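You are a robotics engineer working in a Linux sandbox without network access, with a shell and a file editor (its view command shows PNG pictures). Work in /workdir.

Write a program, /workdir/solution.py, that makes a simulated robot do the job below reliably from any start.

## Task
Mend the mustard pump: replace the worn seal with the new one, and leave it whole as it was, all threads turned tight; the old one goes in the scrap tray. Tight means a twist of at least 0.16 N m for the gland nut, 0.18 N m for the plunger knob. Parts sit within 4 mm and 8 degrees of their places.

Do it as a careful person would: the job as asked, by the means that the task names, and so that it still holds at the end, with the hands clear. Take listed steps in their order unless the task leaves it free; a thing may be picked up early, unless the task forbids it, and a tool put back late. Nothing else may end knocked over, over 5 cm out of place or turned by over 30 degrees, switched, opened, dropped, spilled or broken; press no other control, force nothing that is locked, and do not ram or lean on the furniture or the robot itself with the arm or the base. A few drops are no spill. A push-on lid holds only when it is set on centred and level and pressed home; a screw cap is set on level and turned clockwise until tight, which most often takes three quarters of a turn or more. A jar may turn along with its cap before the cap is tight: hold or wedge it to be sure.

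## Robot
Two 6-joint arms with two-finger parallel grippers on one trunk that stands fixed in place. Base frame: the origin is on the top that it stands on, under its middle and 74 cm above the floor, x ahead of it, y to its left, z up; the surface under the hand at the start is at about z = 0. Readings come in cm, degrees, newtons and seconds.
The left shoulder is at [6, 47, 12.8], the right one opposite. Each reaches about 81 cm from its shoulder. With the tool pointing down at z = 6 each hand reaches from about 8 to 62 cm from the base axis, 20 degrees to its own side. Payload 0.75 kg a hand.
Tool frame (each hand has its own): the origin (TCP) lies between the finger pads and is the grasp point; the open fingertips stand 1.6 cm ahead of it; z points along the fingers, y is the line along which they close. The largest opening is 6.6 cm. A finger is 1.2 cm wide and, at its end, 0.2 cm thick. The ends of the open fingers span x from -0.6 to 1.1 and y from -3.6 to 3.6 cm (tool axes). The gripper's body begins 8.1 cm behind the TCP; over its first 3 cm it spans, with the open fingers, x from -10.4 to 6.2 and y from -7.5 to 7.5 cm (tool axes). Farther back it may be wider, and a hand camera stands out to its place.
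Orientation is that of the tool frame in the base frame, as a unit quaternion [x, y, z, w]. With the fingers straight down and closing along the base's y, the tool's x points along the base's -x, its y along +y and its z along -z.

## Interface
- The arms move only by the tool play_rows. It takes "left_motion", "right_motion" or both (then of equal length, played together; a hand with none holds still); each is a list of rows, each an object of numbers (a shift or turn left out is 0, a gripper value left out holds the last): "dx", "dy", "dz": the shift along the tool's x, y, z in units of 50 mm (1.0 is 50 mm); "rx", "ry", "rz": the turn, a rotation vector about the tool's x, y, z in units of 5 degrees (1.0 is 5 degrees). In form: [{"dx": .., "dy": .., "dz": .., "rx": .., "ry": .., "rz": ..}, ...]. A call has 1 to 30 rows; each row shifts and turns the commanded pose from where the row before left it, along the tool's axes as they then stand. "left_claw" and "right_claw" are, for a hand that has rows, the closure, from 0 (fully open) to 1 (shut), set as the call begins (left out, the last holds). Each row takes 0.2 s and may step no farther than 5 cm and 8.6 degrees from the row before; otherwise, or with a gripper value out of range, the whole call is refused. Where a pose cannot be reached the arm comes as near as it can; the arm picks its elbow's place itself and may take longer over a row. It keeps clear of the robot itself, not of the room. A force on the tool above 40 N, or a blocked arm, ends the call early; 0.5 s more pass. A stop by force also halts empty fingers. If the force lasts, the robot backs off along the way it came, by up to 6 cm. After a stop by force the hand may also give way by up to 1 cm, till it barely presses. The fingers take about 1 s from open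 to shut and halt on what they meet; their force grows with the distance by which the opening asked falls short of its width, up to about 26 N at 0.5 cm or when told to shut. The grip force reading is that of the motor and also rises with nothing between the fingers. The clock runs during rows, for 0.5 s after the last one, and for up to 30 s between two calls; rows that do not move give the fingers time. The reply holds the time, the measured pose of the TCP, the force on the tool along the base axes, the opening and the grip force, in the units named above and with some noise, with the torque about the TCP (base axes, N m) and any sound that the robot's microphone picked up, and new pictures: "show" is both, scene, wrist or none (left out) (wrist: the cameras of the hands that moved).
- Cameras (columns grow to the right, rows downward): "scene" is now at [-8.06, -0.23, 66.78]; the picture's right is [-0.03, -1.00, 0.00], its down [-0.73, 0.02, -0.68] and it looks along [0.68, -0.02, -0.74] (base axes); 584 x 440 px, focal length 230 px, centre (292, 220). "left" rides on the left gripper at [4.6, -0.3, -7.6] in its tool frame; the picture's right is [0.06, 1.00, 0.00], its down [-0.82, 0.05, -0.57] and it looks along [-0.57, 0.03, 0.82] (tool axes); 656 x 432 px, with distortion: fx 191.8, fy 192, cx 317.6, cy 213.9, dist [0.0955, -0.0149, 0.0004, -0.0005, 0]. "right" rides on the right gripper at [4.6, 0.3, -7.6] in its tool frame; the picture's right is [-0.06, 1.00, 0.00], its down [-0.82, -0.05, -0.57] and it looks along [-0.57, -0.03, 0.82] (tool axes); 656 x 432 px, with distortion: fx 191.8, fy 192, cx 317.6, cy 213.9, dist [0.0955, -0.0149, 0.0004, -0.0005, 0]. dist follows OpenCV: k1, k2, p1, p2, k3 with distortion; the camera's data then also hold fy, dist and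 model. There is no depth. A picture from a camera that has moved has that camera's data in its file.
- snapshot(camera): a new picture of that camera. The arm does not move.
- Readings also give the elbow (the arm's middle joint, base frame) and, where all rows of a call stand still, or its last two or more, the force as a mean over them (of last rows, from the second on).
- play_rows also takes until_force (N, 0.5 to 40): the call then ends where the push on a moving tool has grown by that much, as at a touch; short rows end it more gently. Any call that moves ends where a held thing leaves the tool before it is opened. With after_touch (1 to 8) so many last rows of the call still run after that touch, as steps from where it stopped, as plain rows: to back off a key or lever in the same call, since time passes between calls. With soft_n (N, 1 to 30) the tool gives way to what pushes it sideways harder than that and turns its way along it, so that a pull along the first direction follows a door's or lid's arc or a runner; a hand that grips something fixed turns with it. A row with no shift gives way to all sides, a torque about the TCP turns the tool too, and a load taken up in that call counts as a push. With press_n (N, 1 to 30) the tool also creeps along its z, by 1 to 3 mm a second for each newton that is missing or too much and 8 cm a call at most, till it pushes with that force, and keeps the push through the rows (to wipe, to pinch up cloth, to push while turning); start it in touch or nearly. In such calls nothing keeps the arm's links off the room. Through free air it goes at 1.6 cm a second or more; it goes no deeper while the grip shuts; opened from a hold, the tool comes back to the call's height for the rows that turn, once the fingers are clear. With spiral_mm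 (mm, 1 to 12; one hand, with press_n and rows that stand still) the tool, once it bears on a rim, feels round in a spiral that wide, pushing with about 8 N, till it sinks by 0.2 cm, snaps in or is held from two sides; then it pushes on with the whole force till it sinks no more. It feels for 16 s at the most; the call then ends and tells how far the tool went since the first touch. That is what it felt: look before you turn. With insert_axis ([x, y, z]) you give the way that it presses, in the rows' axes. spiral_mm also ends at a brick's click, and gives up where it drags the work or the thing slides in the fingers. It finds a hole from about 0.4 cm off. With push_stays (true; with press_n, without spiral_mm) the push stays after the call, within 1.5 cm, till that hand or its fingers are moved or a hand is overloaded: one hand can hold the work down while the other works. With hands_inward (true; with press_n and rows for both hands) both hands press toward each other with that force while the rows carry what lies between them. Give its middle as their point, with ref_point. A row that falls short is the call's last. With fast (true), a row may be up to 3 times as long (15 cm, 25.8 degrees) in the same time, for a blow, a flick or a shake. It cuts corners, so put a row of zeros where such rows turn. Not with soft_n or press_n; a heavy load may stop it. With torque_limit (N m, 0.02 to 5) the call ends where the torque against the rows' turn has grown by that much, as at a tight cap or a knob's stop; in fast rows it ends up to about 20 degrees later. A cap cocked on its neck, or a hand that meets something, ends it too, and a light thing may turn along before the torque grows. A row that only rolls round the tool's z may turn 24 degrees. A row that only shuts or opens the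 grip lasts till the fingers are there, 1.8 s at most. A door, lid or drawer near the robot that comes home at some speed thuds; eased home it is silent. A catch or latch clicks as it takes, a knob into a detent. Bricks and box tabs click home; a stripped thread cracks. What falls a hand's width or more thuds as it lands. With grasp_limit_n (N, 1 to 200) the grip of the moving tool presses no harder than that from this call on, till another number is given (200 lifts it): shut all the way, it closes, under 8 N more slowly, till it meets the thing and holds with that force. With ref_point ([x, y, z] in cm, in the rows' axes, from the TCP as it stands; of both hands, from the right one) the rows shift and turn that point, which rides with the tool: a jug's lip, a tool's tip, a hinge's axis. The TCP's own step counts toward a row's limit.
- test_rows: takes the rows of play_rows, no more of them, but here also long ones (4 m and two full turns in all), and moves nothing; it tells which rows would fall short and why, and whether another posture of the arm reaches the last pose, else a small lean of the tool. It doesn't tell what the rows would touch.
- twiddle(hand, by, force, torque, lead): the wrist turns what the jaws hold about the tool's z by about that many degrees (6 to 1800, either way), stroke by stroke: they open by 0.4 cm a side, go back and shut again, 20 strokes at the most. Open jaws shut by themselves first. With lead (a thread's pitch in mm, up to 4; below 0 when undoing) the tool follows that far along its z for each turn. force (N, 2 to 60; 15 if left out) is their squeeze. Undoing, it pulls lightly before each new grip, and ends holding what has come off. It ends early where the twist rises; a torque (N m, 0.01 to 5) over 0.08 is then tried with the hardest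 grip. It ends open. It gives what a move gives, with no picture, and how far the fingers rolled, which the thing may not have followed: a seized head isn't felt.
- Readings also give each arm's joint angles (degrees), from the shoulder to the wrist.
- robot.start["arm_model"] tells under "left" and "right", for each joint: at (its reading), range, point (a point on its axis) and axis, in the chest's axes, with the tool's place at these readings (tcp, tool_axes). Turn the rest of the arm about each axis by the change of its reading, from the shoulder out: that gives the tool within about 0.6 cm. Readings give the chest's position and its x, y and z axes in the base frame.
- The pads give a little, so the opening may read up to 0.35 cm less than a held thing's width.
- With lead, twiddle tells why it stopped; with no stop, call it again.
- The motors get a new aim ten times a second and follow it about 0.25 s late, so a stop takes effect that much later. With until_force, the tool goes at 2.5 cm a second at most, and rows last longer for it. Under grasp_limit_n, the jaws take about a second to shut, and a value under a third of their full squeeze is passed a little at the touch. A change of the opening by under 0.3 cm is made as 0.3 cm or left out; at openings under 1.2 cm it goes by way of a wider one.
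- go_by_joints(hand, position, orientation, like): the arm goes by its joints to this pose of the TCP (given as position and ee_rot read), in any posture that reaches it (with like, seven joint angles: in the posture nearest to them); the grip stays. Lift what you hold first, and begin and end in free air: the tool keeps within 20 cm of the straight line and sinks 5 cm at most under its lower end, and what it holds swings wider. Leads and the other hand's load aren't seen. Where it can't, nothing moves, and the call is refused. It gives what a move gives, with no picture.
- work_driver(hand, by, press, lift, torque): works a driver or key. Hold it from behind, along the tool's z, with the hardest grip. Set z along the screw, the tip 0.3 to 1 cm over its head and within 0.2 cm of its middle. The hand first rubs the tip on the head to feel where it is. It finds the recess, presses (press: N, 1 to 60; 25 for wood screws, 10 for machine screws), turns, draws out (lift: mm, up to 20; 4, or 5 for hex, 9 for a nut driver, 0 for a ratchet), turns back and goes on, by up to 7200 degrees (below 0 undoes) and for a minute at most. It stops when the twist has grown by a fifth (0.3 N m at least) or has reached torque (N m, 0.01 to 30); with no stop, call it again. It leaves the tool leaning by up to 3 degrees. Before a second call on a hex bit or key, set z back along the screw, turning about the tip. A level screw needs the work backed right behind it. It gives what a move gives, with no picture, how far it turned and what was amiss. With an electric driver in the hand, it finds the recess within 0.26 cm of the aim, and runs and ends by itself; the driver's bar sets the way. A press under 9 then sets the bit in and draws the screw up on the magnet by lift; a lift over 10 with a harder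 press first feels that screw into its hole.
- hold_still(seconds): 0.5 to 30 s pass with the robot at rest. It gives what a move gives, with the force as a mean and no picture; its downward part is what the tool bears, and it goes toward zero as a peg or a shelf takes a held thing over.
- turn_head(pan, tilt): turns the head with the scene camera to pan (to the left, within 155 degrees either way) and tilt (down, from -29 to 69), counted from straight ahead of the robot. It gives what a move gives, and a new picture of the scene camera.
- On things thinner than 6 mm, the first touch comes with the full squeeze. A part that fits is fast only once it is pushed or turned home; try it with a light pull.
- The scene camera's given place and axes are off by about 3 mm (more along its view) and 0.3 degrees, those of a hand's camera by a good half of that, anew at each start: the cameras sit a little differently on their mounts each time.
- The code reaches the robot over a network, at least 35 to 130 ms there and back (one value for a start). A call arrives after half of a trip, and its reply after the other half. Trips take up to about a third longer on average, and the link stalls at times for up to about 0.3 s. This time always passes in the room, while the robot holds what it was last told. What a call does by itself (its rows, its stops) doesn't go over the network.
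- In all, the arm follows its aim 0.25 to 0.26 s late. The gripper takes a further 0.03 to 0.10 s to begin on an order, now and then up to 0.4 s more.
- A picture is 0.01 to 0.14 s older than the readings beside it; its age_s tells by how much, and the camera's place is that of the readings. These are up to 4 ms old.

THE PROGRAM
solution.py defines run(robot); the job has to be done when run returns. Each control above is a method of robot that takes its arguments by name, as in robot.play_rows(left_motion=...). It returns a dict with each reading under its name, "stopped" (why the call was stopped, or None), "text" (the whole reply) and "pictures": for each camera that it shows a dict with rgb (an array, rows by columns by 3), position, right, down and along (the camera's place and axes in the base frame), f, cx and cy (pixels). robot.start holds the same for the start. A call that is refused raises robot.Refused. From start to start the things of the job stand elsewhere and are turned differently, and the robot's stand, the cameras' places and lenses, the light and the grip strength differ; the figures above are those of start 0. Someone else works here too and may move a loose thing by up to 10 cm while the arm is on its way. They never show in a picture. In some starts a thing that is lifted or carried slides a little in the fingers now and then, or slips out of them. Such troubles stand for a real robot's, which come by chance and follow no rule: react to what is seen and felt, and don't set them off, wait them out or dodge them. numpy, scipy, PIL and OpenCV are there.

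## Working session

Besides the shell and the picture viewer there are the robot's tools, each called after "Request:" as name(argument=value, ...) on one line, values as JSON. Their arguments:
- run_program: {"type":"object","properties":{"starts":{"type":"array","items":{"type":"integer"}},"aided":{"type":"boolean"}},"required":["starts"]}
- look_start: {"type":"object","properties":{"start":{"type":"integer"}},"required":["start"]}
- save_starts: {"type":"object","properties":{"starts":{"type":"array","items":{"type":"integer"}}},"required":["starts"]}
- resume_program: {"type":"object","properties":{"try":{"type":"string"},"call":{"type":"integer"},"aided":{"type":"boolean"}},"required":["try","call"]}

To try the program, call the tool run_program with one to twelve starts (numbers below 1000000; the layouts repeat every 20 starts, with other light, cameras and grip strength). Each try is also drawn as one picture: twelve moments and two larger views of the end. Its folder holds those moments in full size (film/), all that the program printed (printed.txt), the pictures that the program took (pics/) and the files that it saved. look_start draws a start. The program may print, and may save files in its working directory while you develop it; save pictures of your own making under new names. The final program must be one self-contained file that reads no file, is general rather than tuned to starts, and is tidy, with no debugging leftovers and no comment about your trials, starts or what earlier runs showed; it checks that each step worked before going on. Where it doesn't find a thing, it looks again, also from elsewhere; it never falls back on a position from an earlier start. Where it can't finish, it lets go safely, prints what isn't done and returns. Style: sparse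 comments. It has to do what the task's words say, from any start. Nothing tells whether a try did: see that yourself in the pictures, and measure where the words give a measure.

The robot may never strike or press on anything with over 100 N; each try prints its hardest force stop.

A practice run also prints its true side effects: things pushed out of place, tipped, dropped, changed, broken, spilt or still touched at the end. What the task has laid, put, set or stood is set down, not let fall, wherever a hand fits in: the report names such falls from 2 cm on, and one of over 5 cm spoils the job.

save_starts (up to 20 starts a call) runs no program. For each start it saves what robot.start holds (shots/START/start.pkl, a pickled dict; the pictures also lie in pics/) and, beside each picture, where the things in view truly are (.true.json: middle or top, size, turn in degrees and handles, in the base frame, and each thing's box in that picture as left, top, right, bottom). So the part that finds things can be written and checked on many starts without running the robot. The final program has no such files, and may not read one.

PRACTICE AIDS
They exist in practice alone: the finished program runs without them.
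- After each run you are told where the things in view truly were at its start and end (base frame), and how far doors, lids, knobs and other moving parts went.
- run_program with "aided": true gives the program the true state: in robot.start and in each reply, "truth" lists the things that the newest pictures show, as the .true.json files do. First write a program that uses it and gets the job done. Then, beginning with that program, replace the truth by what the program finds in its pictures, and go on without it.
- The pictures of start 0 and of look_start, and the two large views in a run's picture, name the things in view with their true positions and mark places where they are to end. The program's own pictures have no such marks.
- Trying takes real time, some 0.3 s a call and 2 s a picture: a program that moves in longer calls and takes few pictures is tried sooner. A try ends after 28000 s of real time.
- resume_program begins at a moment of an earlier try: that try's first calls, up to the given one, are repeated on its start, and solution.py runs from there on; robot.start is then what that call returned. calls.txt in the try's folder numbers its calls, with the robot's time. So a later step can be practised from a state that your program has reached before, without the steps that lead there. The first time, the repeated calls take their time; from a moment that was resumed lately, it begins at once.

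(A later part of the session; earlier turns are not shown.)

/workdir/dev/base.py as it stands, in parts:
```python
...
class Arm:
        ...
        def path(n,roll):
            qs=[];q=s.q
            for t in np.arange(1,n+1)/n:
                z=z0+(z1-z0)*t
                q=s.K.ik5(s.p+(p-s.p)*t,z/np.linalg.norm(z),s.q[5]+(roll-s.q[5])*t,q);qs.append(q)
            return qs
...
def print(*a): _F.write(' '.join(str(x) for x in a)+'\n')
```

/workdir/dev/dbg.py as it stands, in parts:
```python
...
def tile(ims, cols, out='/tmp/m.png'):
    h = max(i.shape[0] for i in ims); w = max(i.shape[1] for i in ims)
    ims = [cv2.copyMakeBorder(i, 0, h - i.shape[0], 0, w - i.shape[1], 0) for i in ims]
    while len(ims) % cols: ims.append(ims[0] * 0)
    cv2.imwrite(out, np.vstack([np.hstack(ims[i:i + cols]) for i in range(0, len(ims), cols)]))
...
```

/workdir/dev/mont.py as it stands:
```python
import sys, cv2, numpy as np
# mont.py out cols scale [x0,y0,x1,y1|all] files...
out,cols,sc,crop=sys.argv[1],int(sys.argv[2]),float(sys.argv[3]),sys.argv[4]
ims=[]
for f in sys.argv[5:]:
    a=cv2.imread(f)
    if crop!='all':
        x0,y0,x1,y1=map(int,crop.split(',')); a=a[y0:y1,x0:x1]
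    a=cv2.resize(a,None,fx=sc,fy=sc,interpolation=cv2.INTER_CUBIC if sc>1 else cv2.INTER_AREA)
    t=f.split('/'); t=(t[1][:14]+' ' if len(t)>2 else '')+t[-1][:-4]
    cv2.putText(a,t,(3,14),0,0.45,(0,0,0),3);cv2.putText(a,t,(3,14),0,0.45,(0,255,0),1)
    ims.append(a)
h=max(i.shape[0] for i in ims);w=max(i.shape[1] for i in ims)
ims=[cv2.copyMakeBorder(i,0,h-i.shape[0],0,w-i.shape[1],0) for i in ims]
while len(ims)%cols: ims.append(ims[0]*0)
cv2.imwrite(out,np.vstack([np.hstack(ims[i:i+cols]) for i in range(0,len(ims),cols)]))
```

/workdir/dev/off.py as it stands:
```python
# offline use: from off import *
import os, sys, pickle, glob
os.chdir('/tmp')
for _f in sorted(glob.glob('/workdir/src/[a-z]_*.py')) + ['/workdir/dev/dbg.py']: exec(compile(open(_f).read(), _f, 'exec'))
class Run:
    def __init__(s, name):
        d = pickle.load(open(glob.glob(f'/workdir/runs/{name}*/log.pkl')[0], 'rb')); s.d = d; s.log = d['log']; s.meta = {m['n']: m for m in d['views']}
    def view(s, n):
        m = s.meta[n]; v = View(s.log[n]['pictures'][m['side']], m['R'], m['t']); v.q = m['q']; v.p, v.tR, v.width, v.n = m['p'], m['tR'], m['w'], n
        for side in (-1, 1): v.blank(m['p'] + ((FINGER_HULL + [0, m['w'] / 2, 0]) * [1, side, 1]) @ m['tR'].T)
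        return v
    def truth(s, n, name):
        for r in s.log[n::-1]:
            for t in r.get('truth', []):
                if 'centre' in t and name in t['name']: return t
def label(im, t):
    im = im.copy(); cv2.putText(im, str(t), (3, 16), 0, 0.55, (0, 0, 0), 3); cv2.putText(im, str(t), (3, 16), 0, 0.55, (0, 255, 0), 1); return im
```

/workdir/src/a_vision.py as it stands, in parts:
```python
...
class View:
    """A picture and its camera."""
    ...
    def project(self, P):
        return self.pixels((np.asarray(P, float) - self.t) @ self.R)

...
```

View /tmp/m.png

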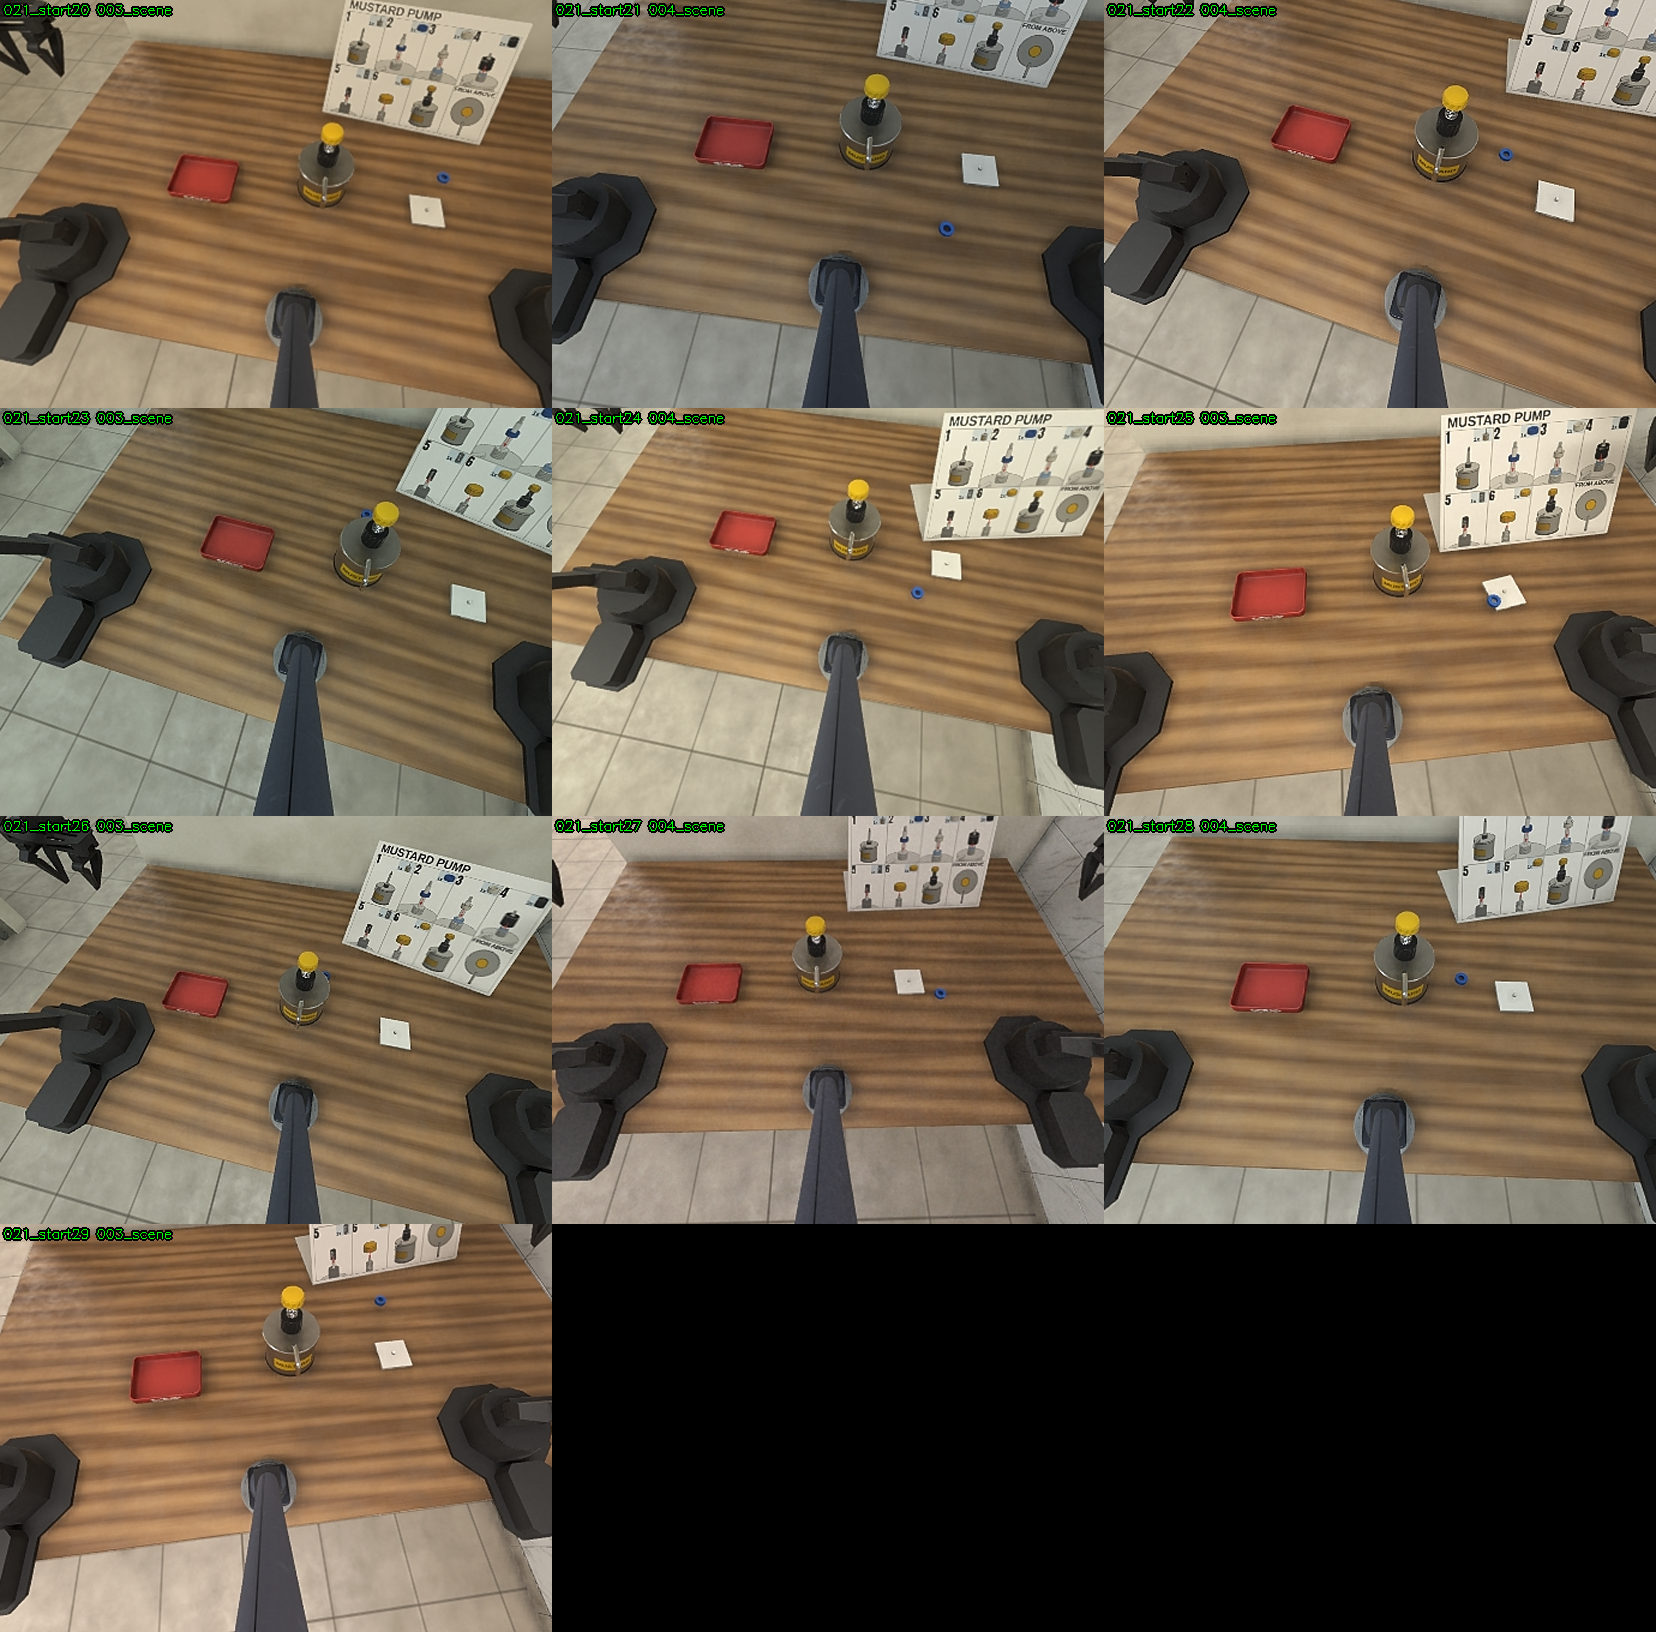

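```bash
cd /workdir && cat runs/020_start3/dbg.txt | cut -c1-200 | grep -v "^   *\(gland\|mustard\|guide\|worn\|new\|bush\)" | head -80; ls runs/020_start3/pics | grep png | tr '\n' ' '
```

```text
     see 2 [23.76 -8.32  0.  ] 0.05 [-0.22  1.15] [10.4  12.46] [0.85 0.66]
3 r t 350.2 err [0.07 0.02 0.16] p [23.82 -8.25 15.26] tilt [0.22 0.19] roll 150 w 5.49 0.1 F [3.0, 4.1, 3.1] Tz -0.02
4 r t 351.4 grip p [23.77 -8.29 15.17] tilt [0.37 0.01] roll 150 w 4.22 19.3 F [2.1, 3.9, 4.1] Tz -0.04
5 r t 355.0 turned p [23.85 -8.33 15.28] tilt [0.48 0.11] roll -149 w 4.22 19.1 F [-0.2, -2.4, -0.4] Tz -0.07
     see 8 [23.77 -8.4   0.  ] 0.04 [-0.11 -0.19] [10.4  12.56] [0.78 0.73]
9 r t 361.0 err [0.01 0.06 0.09] p [23.77 -8.36 15.29] tilt [-0.08  0.22] roll 150 w 5.52 0.1 F [1.5, 4.0, 3.3] Tz 0.06
10 r t 362.4 grip p [23.77 -8.34 15.21] tilt [-0.31  0.39] roll 150 w 4.22 19.0 F [2.7, 7.4, 5.0] Tz -0.02
11 r t 366.1 turned p [23.83 -8.39 15.34] tilt [-0.32  0.29] roll -149 w 4.22 18.9 F [0.2, 1.8, -0.3] Tz -0.05
     see 14 [23.76 -8.39  0.  ] 0.04 [-0.08 -0.24] [10.4  12.71] [0.83 0.81]
17 r t 373.9 err [-0.02  0.02 -0.01] p [23.74 -8.38 15.35] tilt [0.13 0.01] roll 150 w 5.52 0.1 F [2.1, 5.9, 3.3] Tz -0.02
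18 r t 375.7 grip p [23.78 -8.39 15.34] tilt [-0.    0.09] roll 150 w 4.25 19.2 F [2.2, 3.0, 2.8] Tz -0.01
19 r t 379.3 turned p [23.75 -8.4  15.45] tilt [-0.17  0.15] roll -150 w 4.22 18.8 F [-4.8, -10.0, -3.2] Tz 0.05
     see 22 [23.77 -8.38  0.  ] 0.06 [-0.26  0.28] [10.4  12.81] [0.89 0.83]
27 r t 387.6 grip p [23.76 -8.28 14.96] tilt [0.14 0.08] roll -0 w 4.25 19.0 F [-1.3, -2.8, 4.8] Tz 0.01
36 r t 401.0 down p [  7.94 -13.61   2.79] tilt [-0.03  1.19] roll 68 w 4.25 19.4 F [-5.2, -4.4, 22.7] Tz -0.33
39 r t 403.8 parked p [  8.21 -14.12   5.98] tilt [-0.55 -0.29] roll 66 w 5.46 0.0 F [1.1, 0.9, -7.2] Tz -0.06
     see 44 [23.78 -8.42  0.  ] 0.05 [ 0.13 -0.1 ] [10.4] [0.9]
     see 50 [23.78 -8.41  0.  ] 0.09 [-0.02 -0.27] [10.4] [0.85]
51 r t 419.6 grip p [23.82 -8.37 15.93] tilt [0.14 0.51] roll -1 w 2.42 9.6 F [2.3, 6.5, 1.2] Tz -0.01
54 r t 422.4 lift p [23.68 -8.47 17.18] tilt [-0.05 -0.39] roll -0 w 2.42 9.8 F [3.8, 6.8, -0.1] Tz -0.03
56 r t 424.9 lift p [23.67 -8.41 19.81] tilt [-0.66 -0.52] roll -1 w 2.39 9.9 F [0.4, 0.4, -5.5] Tz 0.02
59 r t 428.8 lift p [23.79 -8.47 24.47] tilt [0.04 0.28] roll -1 w 2.39 10.1 F [-0.9, -0.8, -1.9] Tz -0.04
65 r t 436.8 down p [ 29.09 -22.38   1.89] tilt [0.09 0.23] roll -64 w 2.39 10.5 F [-7.2, -8.1, 14.4] Tz -0.11
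68 r t 439.5 parked p [ 28.33 -22.48   5.75] tilt [-1.24 -0.32] roll -63 w 3.56 0.0 F [-0.1, 0.2, -6.5] Tz 0.05
     see 73 [23.76 -8.4   0.  ] 0.06 [ 0.03 -0.06] [10.4] [0.85]
     see 77 [23.8 -8.4  0. ] 0.1 [-0.1  -0.36] [10.4] [0.84]
78 r t 454.0 grip p [23.79 -8.5  14.71] tilt [0.03 0.04] roll -0 w 2.64 10.1 F [3.0, 5.2, 0.1] Tz 0.01
81 r t 456.5 lift p [23.81 -8.43 15.71] tilt [-0.13 -0.12] roll -0 w 2.64 10.0 F [0.1, 0.8, -6.5] Tz 0.02
83 r t 459.0 lift p [23.72 -8.39 18.87] tilt [-0.3  -0.44] roll 0 w 2.64 9.4 F [0.5, -1.4, -6.1] Tz 0.03
85 r t 462.0 lift p [23.76 -8.44 24.38] tilt [-0.04 -0.11] roll -0 w 2.64 10.0 F [-0.7, -2.2, -5.4] Tz 0.04
92 r t 471.4 down p [ 34.19 -18.89   1.98] tilt [0.31 0.48] roll -91 w 2.64 10.4 F [1.6, 0.9, 16.7] Tz 0.03
95 r t 474.2 parked p [ 33.81 -19.1    5.62] tilt [-0.59 -0.8 ] roll -90 w 3.84 0.0 F [1.6, 0.4, -6.4] Tz -0.03
    part 105 [ 29.05 -22.28   0.05] [0.97]
    part 108 [ 29.06 -22.28   0.06] [0.98]
113 r t 500.6 grip p [ 29.17 -22.31   1.9 ] tilt [-0.03  0.32] roll -63 w 2.39 9.9 F [-1.2, -2.8, 12.7] Tz -0.04
    held 115 [-0.05 -0.01  1.77] [ 0.02 -0.01] [0.84]
115 r t 502.6 held p [ 28.91 -22.24   8.03] tilt [ 0.27 -0.05] roll -63 w 2.36 9.9 F [1.7, 0.0, -6.9] Tz -0.01
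     see 118 [23.76 -8.45  0.  ] 0.03 [0.   0.05] [10.4] [0.72]
123 r t 513.1 foot 21.4 err [-0.02 -0.03 -0.18] p [23.71 -8.49 22.99] tilt [-0.04 -0.1 ] roll 1 w 2.36 9.9 F [4.0, 9.7, 1.8] Tz -0.02
125 r t 515.1 foot 20.2 err [-0.03 -0.01 -0.15] p [23.69 -8.5  21.81] tilt [-0.04 -0.11] roll 1 w 2.36 9.8 F [6.4, 14.1, 3.5] Tz -0.01
127 r t 517.0 foot 18.7 err [-0.03 -0.05  0.68] p [23.69 -8.54 21.14] tilt [0.52 1.1 ] roll 1 w 2.36 10.2 F [4.4, 9.6, 8.1] Tz 0.02
129 r t 519.4 foot 17.0 err [-0.02  0.07 -0.37] p [23.69 -8.46 18.39] tilt [-0.13 -0.23] roll 1 w 2.36 9.2 F [-0.3, 2.4, 4.8] Tz -0.02
131 r t 522.0 foot 13.7 err [-0.    0.02 -0.39] p [23.73 -8.46 15.08] tilt [-0.23 -0.37] roll 1 w 2.36 10.2 F [0.4, 2.5, 5.4] Tz 0.02
133 r t 523.6 foot 13.0 err [-0.01  0.05 -0.16] p [23.72 -8.44 14.61] tilt [-0.28 -0.45] roll 1 w 2.36 9.8 F [0.9, 1.1, 4.5] Tz -0.02
135 r t 525.2 foot 12.5 err [-0.02  0.    0.32] p [23.71 -8.48 14.59] tilt [0.23 0.63] roll 1 w 2.36 10.0 F [4.8, 10.6, 5.6] Tz -0.02
137 r t 527.0 released p [23.17 -8.23 14.59] tilt [0.12 0.73] roll 2 w 3.94 0.0 F [3.0, 9.4, 3.9] Tz -0.01
287_right.png 293_right.png 300_right.png 309_right.png 319_right.png 327_right.png 332_right.png 338_right.png 340_right.png 342_right.png 344_right.png 348_right.png 351_right.png 357_right.png 362_right.png 367_right.png 369_right.png 371_right.png 373_right.png 375_right.png 378_right.png 386_right.png 391_right.png 396_right.png 399_right.png 407_right.png 410_right.png 415_right.png 417_right.png 419_right.png 421_right.png 423_right.png 425_right.png 428_right.png 430_right.png 
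```

```bash
cd /workdir && P=runs/020_start3/pics; python3 dev/mont.py /tmp/m.png 3 1.0 all $P/367_right.png $P/373_right.png $P/378_right.png $P/386_right.png $P/391_right.png $P/396_right.png $P/410_right.png $P/419_right.png $P/430_right.png
```

```text
(no output)
```

View /tmp/m.png

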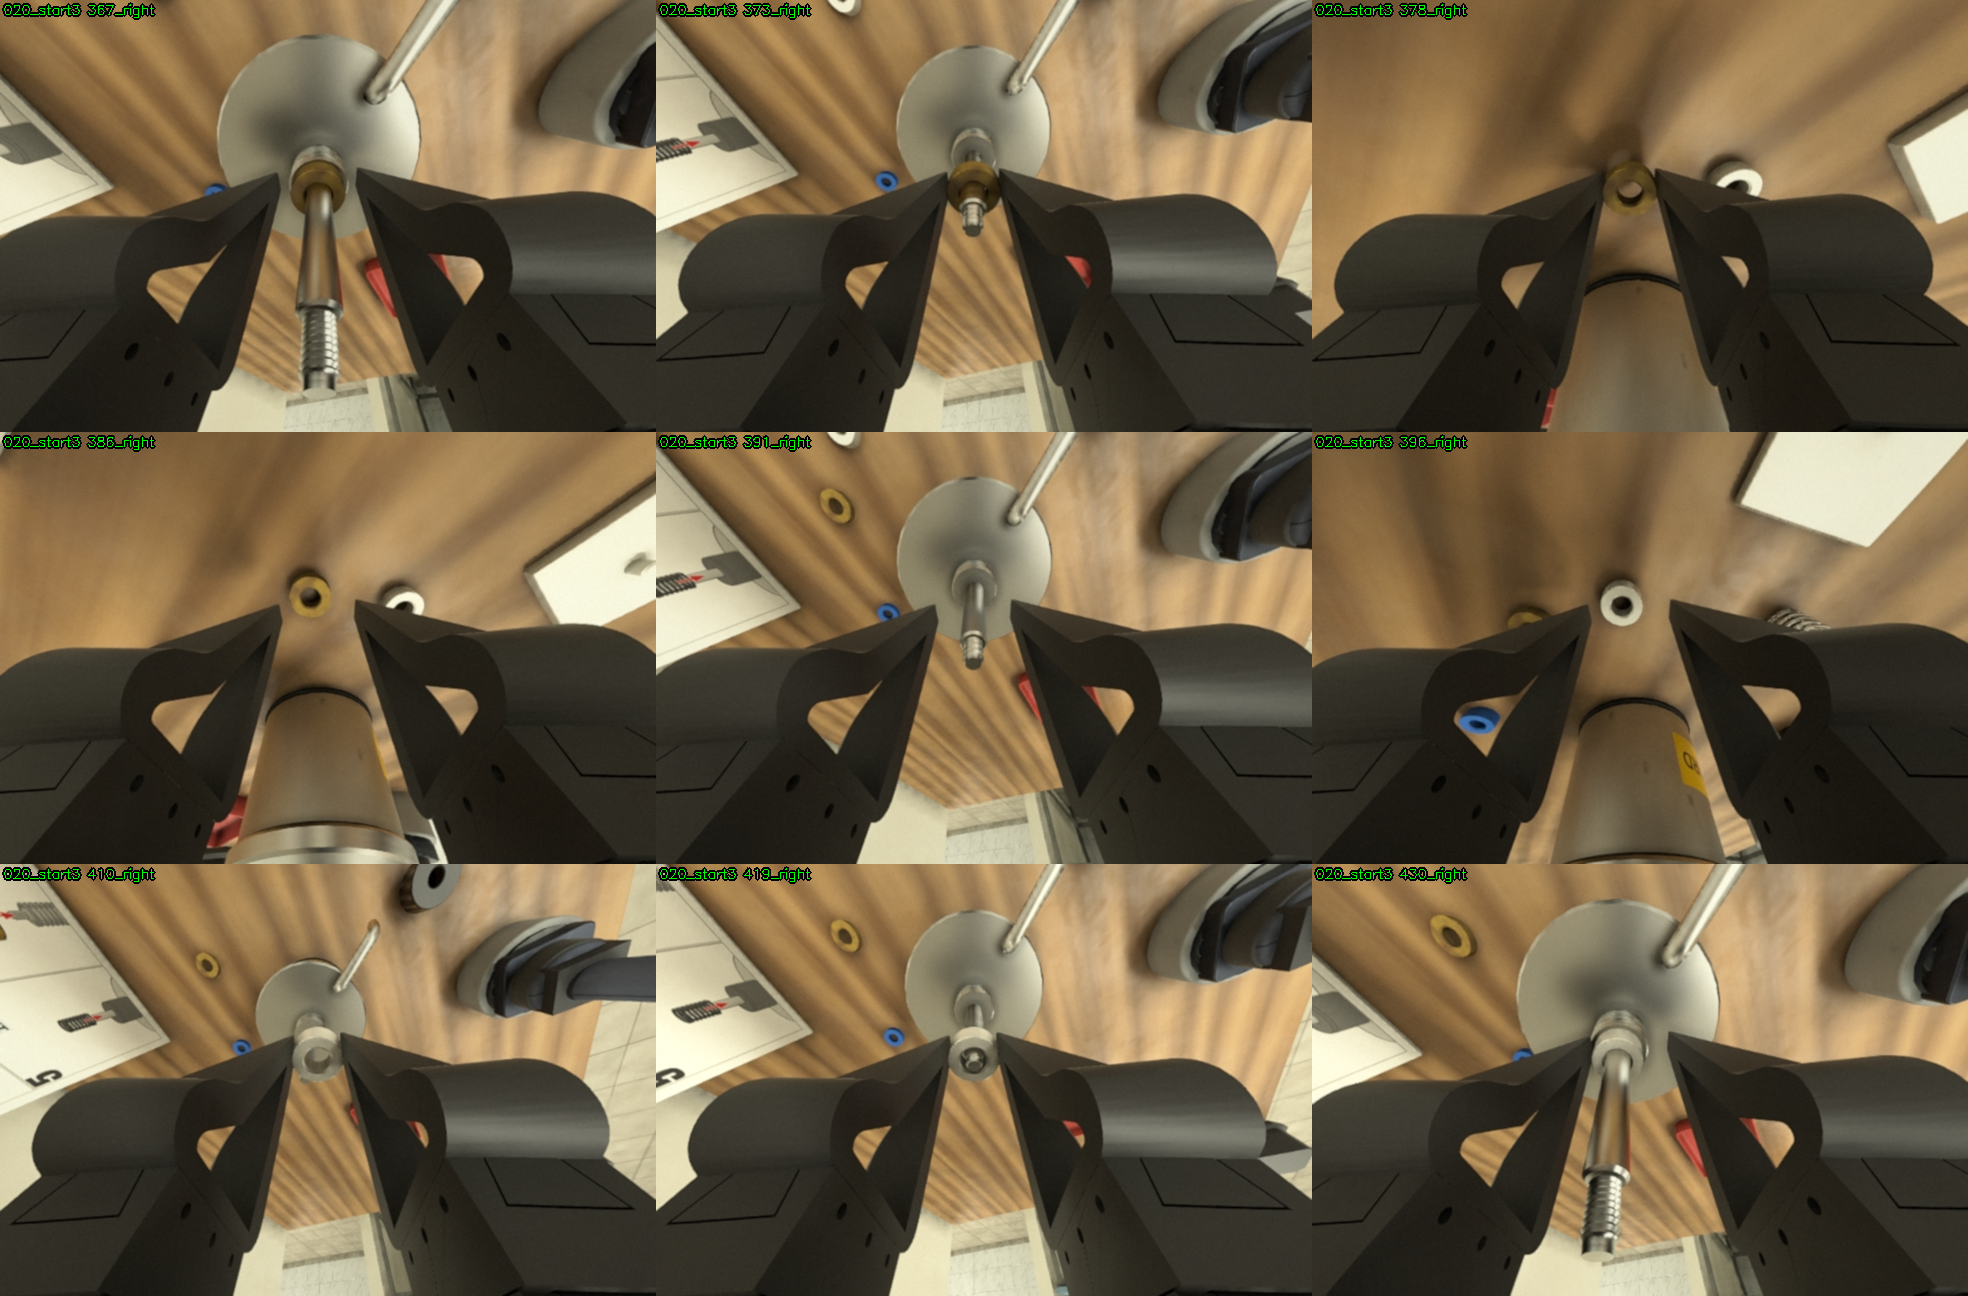

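```bash
cd /workdir && cat > /tmp/c.py <<'E'
import sys; sys.path.insert(0,'/workdir/dev')
from off import *
def chroma(rgb):
    L=np.log(cv2.GaussianBlur(rgb.astype(np.float32),(0,0),.8)+8)
    return L[...,0]-L[...,1], L[...,1]-L[...,2], L.mean(-1)
ims=[]
for f in ['378','386','391','410']:
    rgb=cv2.imread(f'/workdir/runs/020_start3/pics/{f}_right.png')[...,::-1]
    a,b,l=chroma(rgb)
    ims+= [rgb[...,::-1].copy(), cv2.cvtColor(np.clip(b*300,0,255).astype(np.uint8),8), cv2.cvtColor(np.clip((b-1.5*a)*400+100,0,255).astype(np.uint8),8)]
    for (u,v) in {'378':[(300,195),(300,100),(270,150),(100,100)],'386':[(295,165),(320,178),(300,100)],'391':[(172,65),(190,85),(150,40),(400,300)],'410':[(202,94),(150,40)]}[f]: print(f,u,v,rgb[v,u],a[v,u].round(2),b[v,u].round(2),l[v,u].round(2))
tile([i[:300,100:560] for i in ims],3)
for s in range(20,30):
    R=Run(f'021_start{s}'); v=View(R.log[-1]['pictures']['scene']); a,b,l=chroma(v.rgb)
    g=np.stack(np.meshgrid(np.arange(5,50,.5),np.arange(-35,35,.5),[0.]),-1).reshape(-1,3); u,w=v.project(g).round().astype(int).T
    print(s,[np.percentile(c[w,u],[20,50,80,95]).round(2) for c in (a,b,l)])
E
python3 /tmp/c.py
```

```text
378 300 195 [90 72 36] 0.21 0.59 4.25
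378 300 100 [117  89  54] 0.26 0.46 4.5
378 270 150 [89 67 38] 0.26 0.48 4.25
378 100 100 [153 118  72] 0.24 0.45 4.77
386 295 165 [151 118  61] 0.23 0.6 4.71
386 320 178 [166 131  61] 0.22 0.69 4.78
386 300 100 [138 104  63] 0.27 0.46 4.65
391 172 65 [151 121  54] 0.21 0.73 4.68
391 190 85 [162 132  59] 0.2 0.74 4.74
391 150 40 [139 106  67] 0.26 0.42 4.68
391 400 300 [38 34 25] 0.08 0.22 3.72
410 202 94 [160 129  61] 0.2 0.71 4.72
410 150 40 [142 106  62] 0.27 0.49 4.66
20 [array([0.28, 0.29, 0.31, 0.83]), array([0.38, 0.41, 0.43, 0.46]), array([4.46, 4.58, 4.69, 4.8 ])]
21 [array([0.18, 0.19, 0.2 , 0.76]), array([0.25, 0.28, 0.3 , 0.32]), array([4.35, 4.47, 4.58, 4.69])]
22 [array([0.24, 0.25, 0.27, 0.4 ]), array([0.31, 0.34, 0.36, 0.38]), array([4.5 , 4.62, 4.73, 4.83])]
23 [array([0.16, 0.17, 0.18, 0.72]), array([0.29, 0.34, 0.36, 0.38]), array([4.4 , 4.52, 4.64, 4.8 ])]
24 [array([0.21, 0.25, 0.27, 0.3 ]), array([0.21, 0.39, 0.41, 0.44]), array([4.62, 4.74, 4.87, 5.41])]
25 [array([0.24, 0.27, 0.29, 0.85]), array([0.23, 0.38, 0.41, 0.43]), array([4.61, 4.75, 4.87, 5.43])]
26 [array([0.2 , 0.21, 0.22, 0.27]), array([0.29, 0.33, 0.36, 0.38]), array([4.45, 4.56, 4.67, 5.04])]
27 [array([0.26, 0.28, 0.29, 0.33]), array([0.3 , 0.33, 0.35, 0.38]), array([4.45, 4.56, 4.67, 4.79])]
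28 [array([0.2 , 0.21, 0.23, 0.77]), array([0.28, 0.31, 0.33, 0.36]), array([4.51, 4.63, 4.74, 4.85])]
29 [array([0.28, 0.3 , 0.31, 0.84]), array([0.31, 0.35, 0.37, 0.39]), array([4.55, 4.68, 4.79, 4.9 ])]
```

View /tmp/m.png

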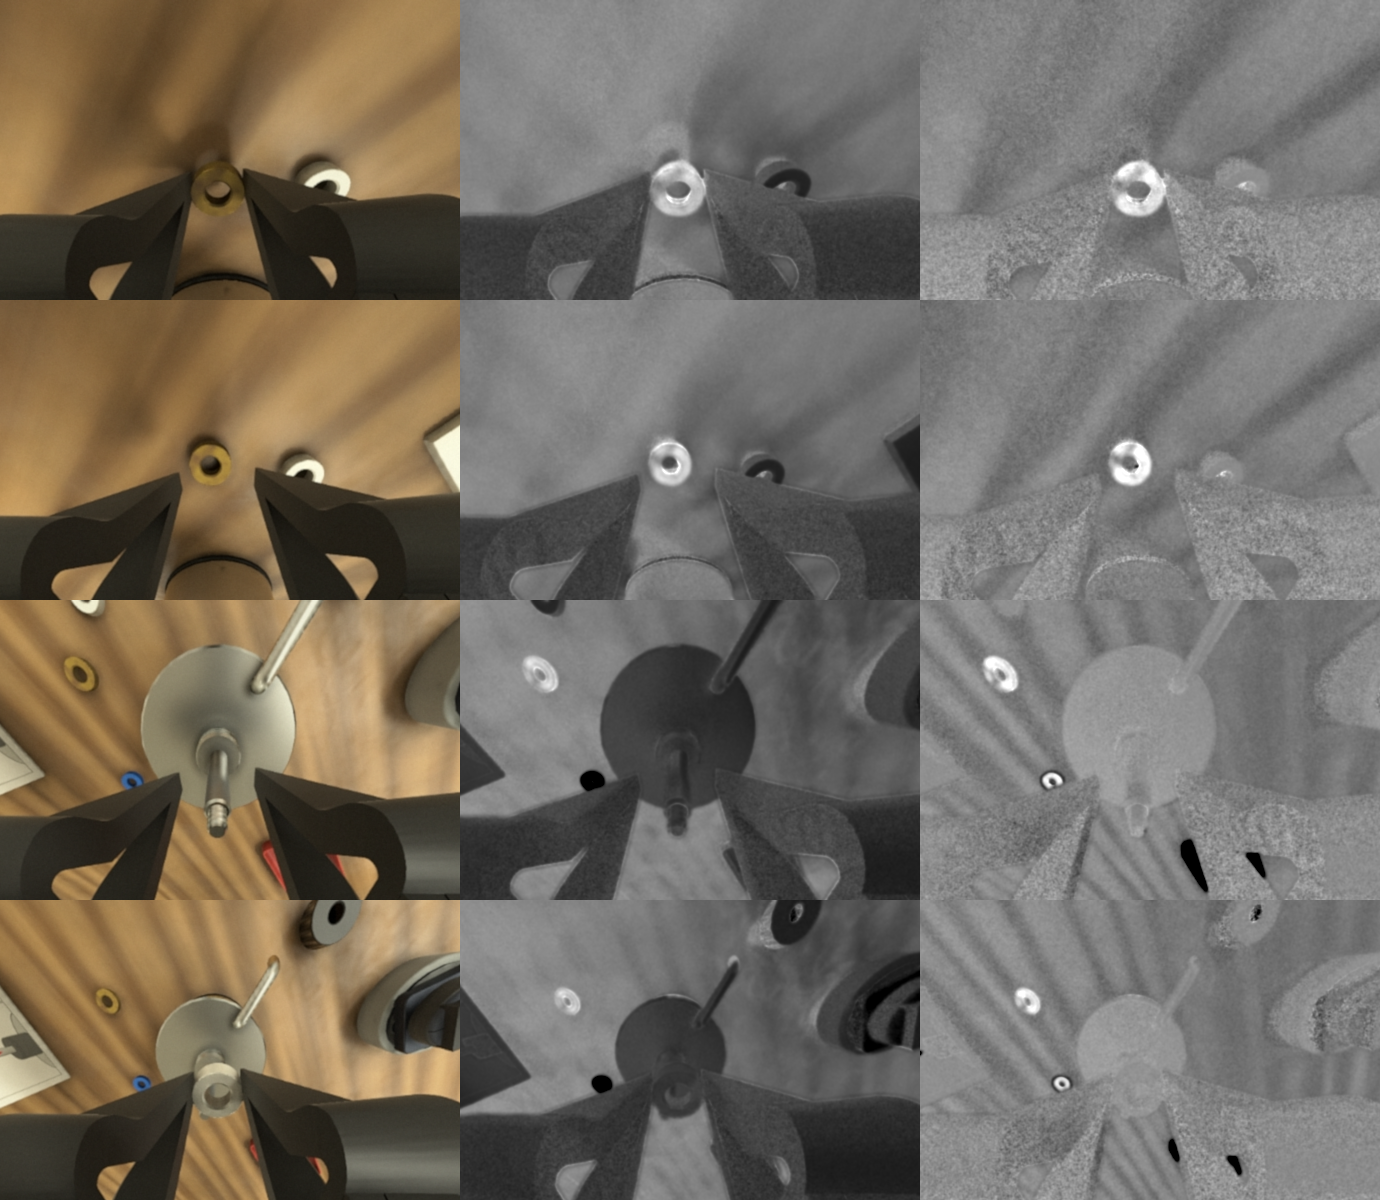

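```bash
cd /workdir && python3 - <<'E'
import json,glob,numpy as np
for s in range(20):
    t=json.load(open(glob.glob(f'shots/{s}/pics/*scene.true.json')[0]))
    t=t if isinstance(t,list) else t.get('things',t)
    if s==0: print(t)
    d={x['name']:x for x in t if 'centre' in x}
    f=lambda n:(str(d[n]['centre'][:2])+' %s'%d[n]['yaw']) if n in d else '-'
    print(s,'knob',f('plunger knob'),'pump',f('mustard pump'),'seal',f('new seal'),'leaf',f('leaflet'),'tray',f('scrap tray'),'board',f('peg board'))
E
```

```text
[{'name': 'new seal', 'centre': [36.1, -32.2, 0.5], 'size': [2.7, 2.7, 1.0], 'yaw': -52.0, 'tilt': 0, 'foot_top_z': [0.0, 1.0], 'box': [376, 249, 385, 257]}, {'name': 'return spring', 'centre': [29.5, -3.0, 17.3], 'size': [2.2, 2.1, 4.0], 'yaw': -90.0, 'tilt': 0, 'foot_top_z': [15.3, 19.3], 'box': [293, 241, 302, 247]}, {'name': 'gland nut', 'centre': [29.5, -3.0, 13.4], 'size': [4.4, 4.4, 3.8], 'yaw': -90.0, 'tilt': 0, 'foot_top_z': [11.5, 15.3], 'box': [289, 240, 305, 259]}, {'name': 'plunger knob', 'centre': [29.5, -3.0, 20.4], 'size': [4.2, 4.2, 2.1], 'yaw': -90.0, 'tilt': 0, 'foot_top_z': [19.3, 21.4], 'box': [290, 226, 306, 242]}, {'name': 'scrap tray', 'top': [26.5, 25.0, 0.4], 'size': [13.6, 9.6], 'yaw': -90.0}, {'name': 'mustard pump', 'centre': [27.3, -3.0, 10.4], 'size': [12.0, 16.5, 20.8], 'yaw': -90.0, 'tilt': 0, 'foot_top_z': [0.0, 20.8], 'box': [277, 239, 318, 290]}, {'name': 'peg board', 'centre': [26.5, -27.0, 0.8], 'size': [7.0, 7.0, 1.6], 'yaw': -90.0, 'tilt': 0, 'foot_top_z': [0.0, 1.6], 'box': [359, 268, 387, 290]}, {'name': 'leaflet', 'centre': [60.4, -23.6, 13.3], 'size': [42.0, 19.3, 26.5], 'yaw': -98.0, 'tilt': 0, 'foot_top_z': [0.0, 26.5], 'box': [290, 137, 416, 226]}, {'name': 'scrap tray', 'centre': [26.5, 25.0, 1.3], 'size': [15.0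, 11.0, 2.5], 'yaw': -90.0, 'tilt': 0, 'foot_top_z': [0.0, 2.5], 'box': [176, 264, 233, 301]}]
0 knob [29.5, -3.0] -90.0 pump [27.3, -3.0] -90.0 seal [36.1, -32.2] -52.0 leaf [60.4, -23.6] -98.0 tray [26.5, 25.0] -90.0 board [26.5, -27.0] -90.0
1 knob [29.5, -3.0] -90.0 pump [27.3, -3.0] -90.0 seal [12.9, -19.4] 132.0 leaf - tray [26.5, 25.0] -90.0 board [26.5, -27.0] -90.0
2 knob [29.5, 2.0] -90.0 pump [27.3, 2.0] -90.0 seal [34.2, -11.4] 93.0 leaf [63.1, -29.5] -85.0 tray [26.5, 30.0] -90.0 board [26.5, -22.0] -90.0
3 knob [24.5, -8.0] -90.0 pump [22.3, -8.0] -90.0 seal [38.2, -7.8] 36.0 leaf [52.4, -36.6] -104.0 tray - board [21.5, -32.0] -90.0
4 knob [29.5, 2.0] -90.0 pump [27.3, 2.0] -90.0 seal [17.8, -15.2] -150.0 leaf [46.3, -34.8] -78.0 tray [26.5, 30.0] -90.0 board [26.5, -22.0] -90.0
5 knob [29.5, -8.0] -90.0 pump [27.3, -8.0] -90.0 seal [20.4, -27.4] -35.0 leaf [45.0, -39.1] -88.0 tray [26.5, 20.0] -90.0 board [22.6, -30.3] -80.0
6 knob [24.5, 2.0] -90.0 pump [22.3, 2.0] -90.0 seal [34.7, -3.4] -117.0 leaf [52.2, -29.9] -105.0 tray [21.5, 30.0] -90.0 board [21.5, -22.0] -90.0
7 knob [29.5, 2.0] -90.0 pump [27.3, 2.0] -90.0 seal [22.8, -29.5] 41.0 leaf - tray [26.5, 30.0] -90.0 board [26.5, -22.0] -90.0
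8 knob [29.5, -3.0] -90.0 pump [27.3, -3.0] -90.0 seal [30.5, -16.2] -64.0 leaf - tray [26.5, 25.0] -90.0 board [26.5, -27.0] -90.0
9 knob [29.5, -8.0] -90.0 pump [27.3, -8.0] -90.0 seal [42.6, -33.5] 122.0 leaf - tray [26.5, 20.0] -90.0 board [26.5, -32.0] -90.0
10 knob [29.5, -3.0] -90.0 pump [27.3, -3.0] -90.0 seal [12.6, -23.9] 111.0 leaf [46.8, -42.7] -106.0 tray [26.5, 25.0] -90.0 board [17.1, -23.2] -79.0
11 knob [29.5, -3.0] -90.0 pump [27.3, -3.0] -90.0 seal [5.2, -16.3] 119.0 leaf - tray [26.5, 25.0] -90.0 board [26.5, -27.0] -90.0
12 knob [24.5, -3.0] -90.0 pump [22.3, -3.0] -90.0 seal [32.4, -18.9] 53.0 leaf [56.1, -32.7] -78.0 tray [21.5, 25.0] -90.0 board [21.5, -27.0] -90.0
13 knob [24.5, -8.0] -90.0 pump [22.3, -8.0] -90.0 seal [6.2, -23.8] -179.0 leaf [43.1, -46.5] -110.0 tray [21.5, 20.0] -90.0 board [21.5, -32.0] -90.0
14 knob [29.5, 7.0] -90.0 pump [27.3, 7.0] -90.0 seal [26.4, -28.0] -176.0 leaf - tray [26.5, 35.0] -90.0 board [26.5, -17.0] -90.0
15 knob [29.5, 7.0] -90.0 pump [27.3, 7.0] -90.0 seal [15.1, -3.0] -73.0 leaf - tray [26.5, 35.0] -90.0 board [26.5, -17.0] -90.0
16 knob [24.5, 2.0] -90.0 pump [22.3, 2.0] -90.0 seal [31.0, -16.7] -56.0 leaf [54.9, -29.2] -100.0 tray [21.5, 30.0] -90.0 board [21.5, -22.0] -90.0
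17 knob [19.5, -3.0] -90.0 pump [17.3, -3.0] -90.0 seal [8.1, -29.2] -45.0 leaf [49.6, -23.2] -74.0 tray [16.5, 25.0] -90.0 board [16.5, -27.0] -90.0
18 knob [24.5, -8.0] -90.0 pump [22.3, -8.0] -90.0 seal [21.3, -18.8] -44.0 leaf [56.0, -31.5] -76.0 tray [21.5, 20.0] -90.0 board [21.5, -32.0] -90.0
19 knob [24.5, 2.0] -90.0 pump [22.3, 2.0] -90.0 seal [6.6, -26.3] 27.0 leaf [60.6, -22.3] -92.0 tray [21.5, 30.0] -90.0 board [21.5, -22.0] -90.0
```

```bash
cd /workdir && cat dev/x1.py dev/x2.py; cat runs/015_start3/dbg.txt | cut -c1-220 | tail -22; python3 - <<'E'
import pickle,numpy as np
s=pickle.load(open('/workdir/shots/0/start.pkl','rb')); m=s['arm_model']['left']
for k,v in m.items(): print(k,np.round(v,2).tolist())
E
```

```text
def run(robot):
    robot = Spy(robot); setup(robot)
    S, Z = [LID, NUT, KNOB], [LID_Z, NUT_Z, KNOB_Z]
    see(S, Z)
    for h in (2.8, 2.2, 1.6, 1.0, .4, -.2):
        A.settle(C + UP * (KNOB_Z + h), step=1); A.jaws(0, 8); say(A, 'height %.1f' % (A.p[2] - KNOB_Z)); see(S, Z); A.jaws(5.4)
    A.move(C + UP * (KNOB_Z + 1.2))
    undo(S, Z, 1.2, 11, ('knob', 'pump'), .125, free=20.3)
    dump()
def lift_off(z, names):
    A.move(C + UP * z, step=.7); say(A, 'lifted', *names); A.look()
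def park(xy, z, names):
    xy = np.array([*xy, 0.]); roll = facing(A, xy + 10 * UP, C - xy)
    A.move(xy + UP * A.p[2]); A.move(xy + UP * (z + 3), roll=roll); A.look()
    A.settle(xy + UP * (z + .5), step=1); A.move(xy + UP * (z - .1), step=.3); say(A, 'down', *names); A.look()
    A.jaws(6.6); A.look(); A.move(xy + UP * (z + 4)); A.look(); say(A, 'parked', *names); A.move(xy + UP * 24)
def run(robot):
    robot = Spy(robot); resume(robot)
    A.spin(0)
    f = see([LID, NUT, KNOB], [LID_Z, NUT_Z, 20.05])
    A.settle(f.at(20.05 + 1.8)); A.jaws(0, 20); say(A, 'grip')
    lift_off(24.2, ('knob', 'pump')); park((12, -22), 1.8, ('knob',))
    A.move(C + UP * 24, roll=0); see([LID, NUT], [LID_Z, NUT_Z])
    A.settle(C + UP * 19); see([LID, NUT], [LID_Z, NUT_Z]); A.settle(C + UP * 18.); A.jaws(0, 15); say(A, 'grip'); A.look()
    lift_off(24.8, ('spring', 'pump')); park((18, -25), 2.7, ('spring',))
    A.move(C + UP * 24, roll=0); see([LID, NUT], [LID_Z, NUT_Z])
    A.settle(C + UP * 18); see([LID, NUT], [LID_Z, NUT_Z])
    A.settle(C + UP * 14.5); see([LID, NUT], [LID_Z, NUT_Z])
    undo([LID, NUT], [LID_Z, NUT_Z], 3., 5, ('gland', 'pump'), .2)
    dump()
at [-0.13, -18.54, 0.01, 88.53, 0.02, 110.67, -0.21]
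range [[-175.0, 175.0], [-104.0, 70.0], [0.0, 0.0], [2.0, 178.0], [-175.0, 175.0], [-105.0, 126.0], [-175.0, 175.0]]
point [[6.0, 47.0, -4.8], [6.0, 47.0, 0.0], [6.0, 47.0, 0.0], [2.11, 46.99, 30.34], [20.9, 47.03, 37.18], [30.3, 47.05, 40.6], [30.18, 47.05, 30.13]]
axis [[0.0, 0.0, -1.0], [-0.0, 1.0, 0.0], [0.0, 0.0, 0.0], [-0.0, 1.0, 0.0], [-0.94, -0.0, -0.34], [-0.0, 1.0, -0.0], [0.01, 0.0, 1.0]]Traceback (most recent call last):
  File "<stdin>", line 3, in <module>
    return _wrapfunc(a, 'round', decimals=decimals, out=out)
    return _wrapit(obj, method, *args, **kwds)
    result = getattr(arr, method)(*args, **kwds)
numpy._core._exceptions._UFuncOutputCastingError: Cannot cast ufunc 'multiply' output from dtype('float64') to dtype('bool') with casting rule 'same_kind'
```

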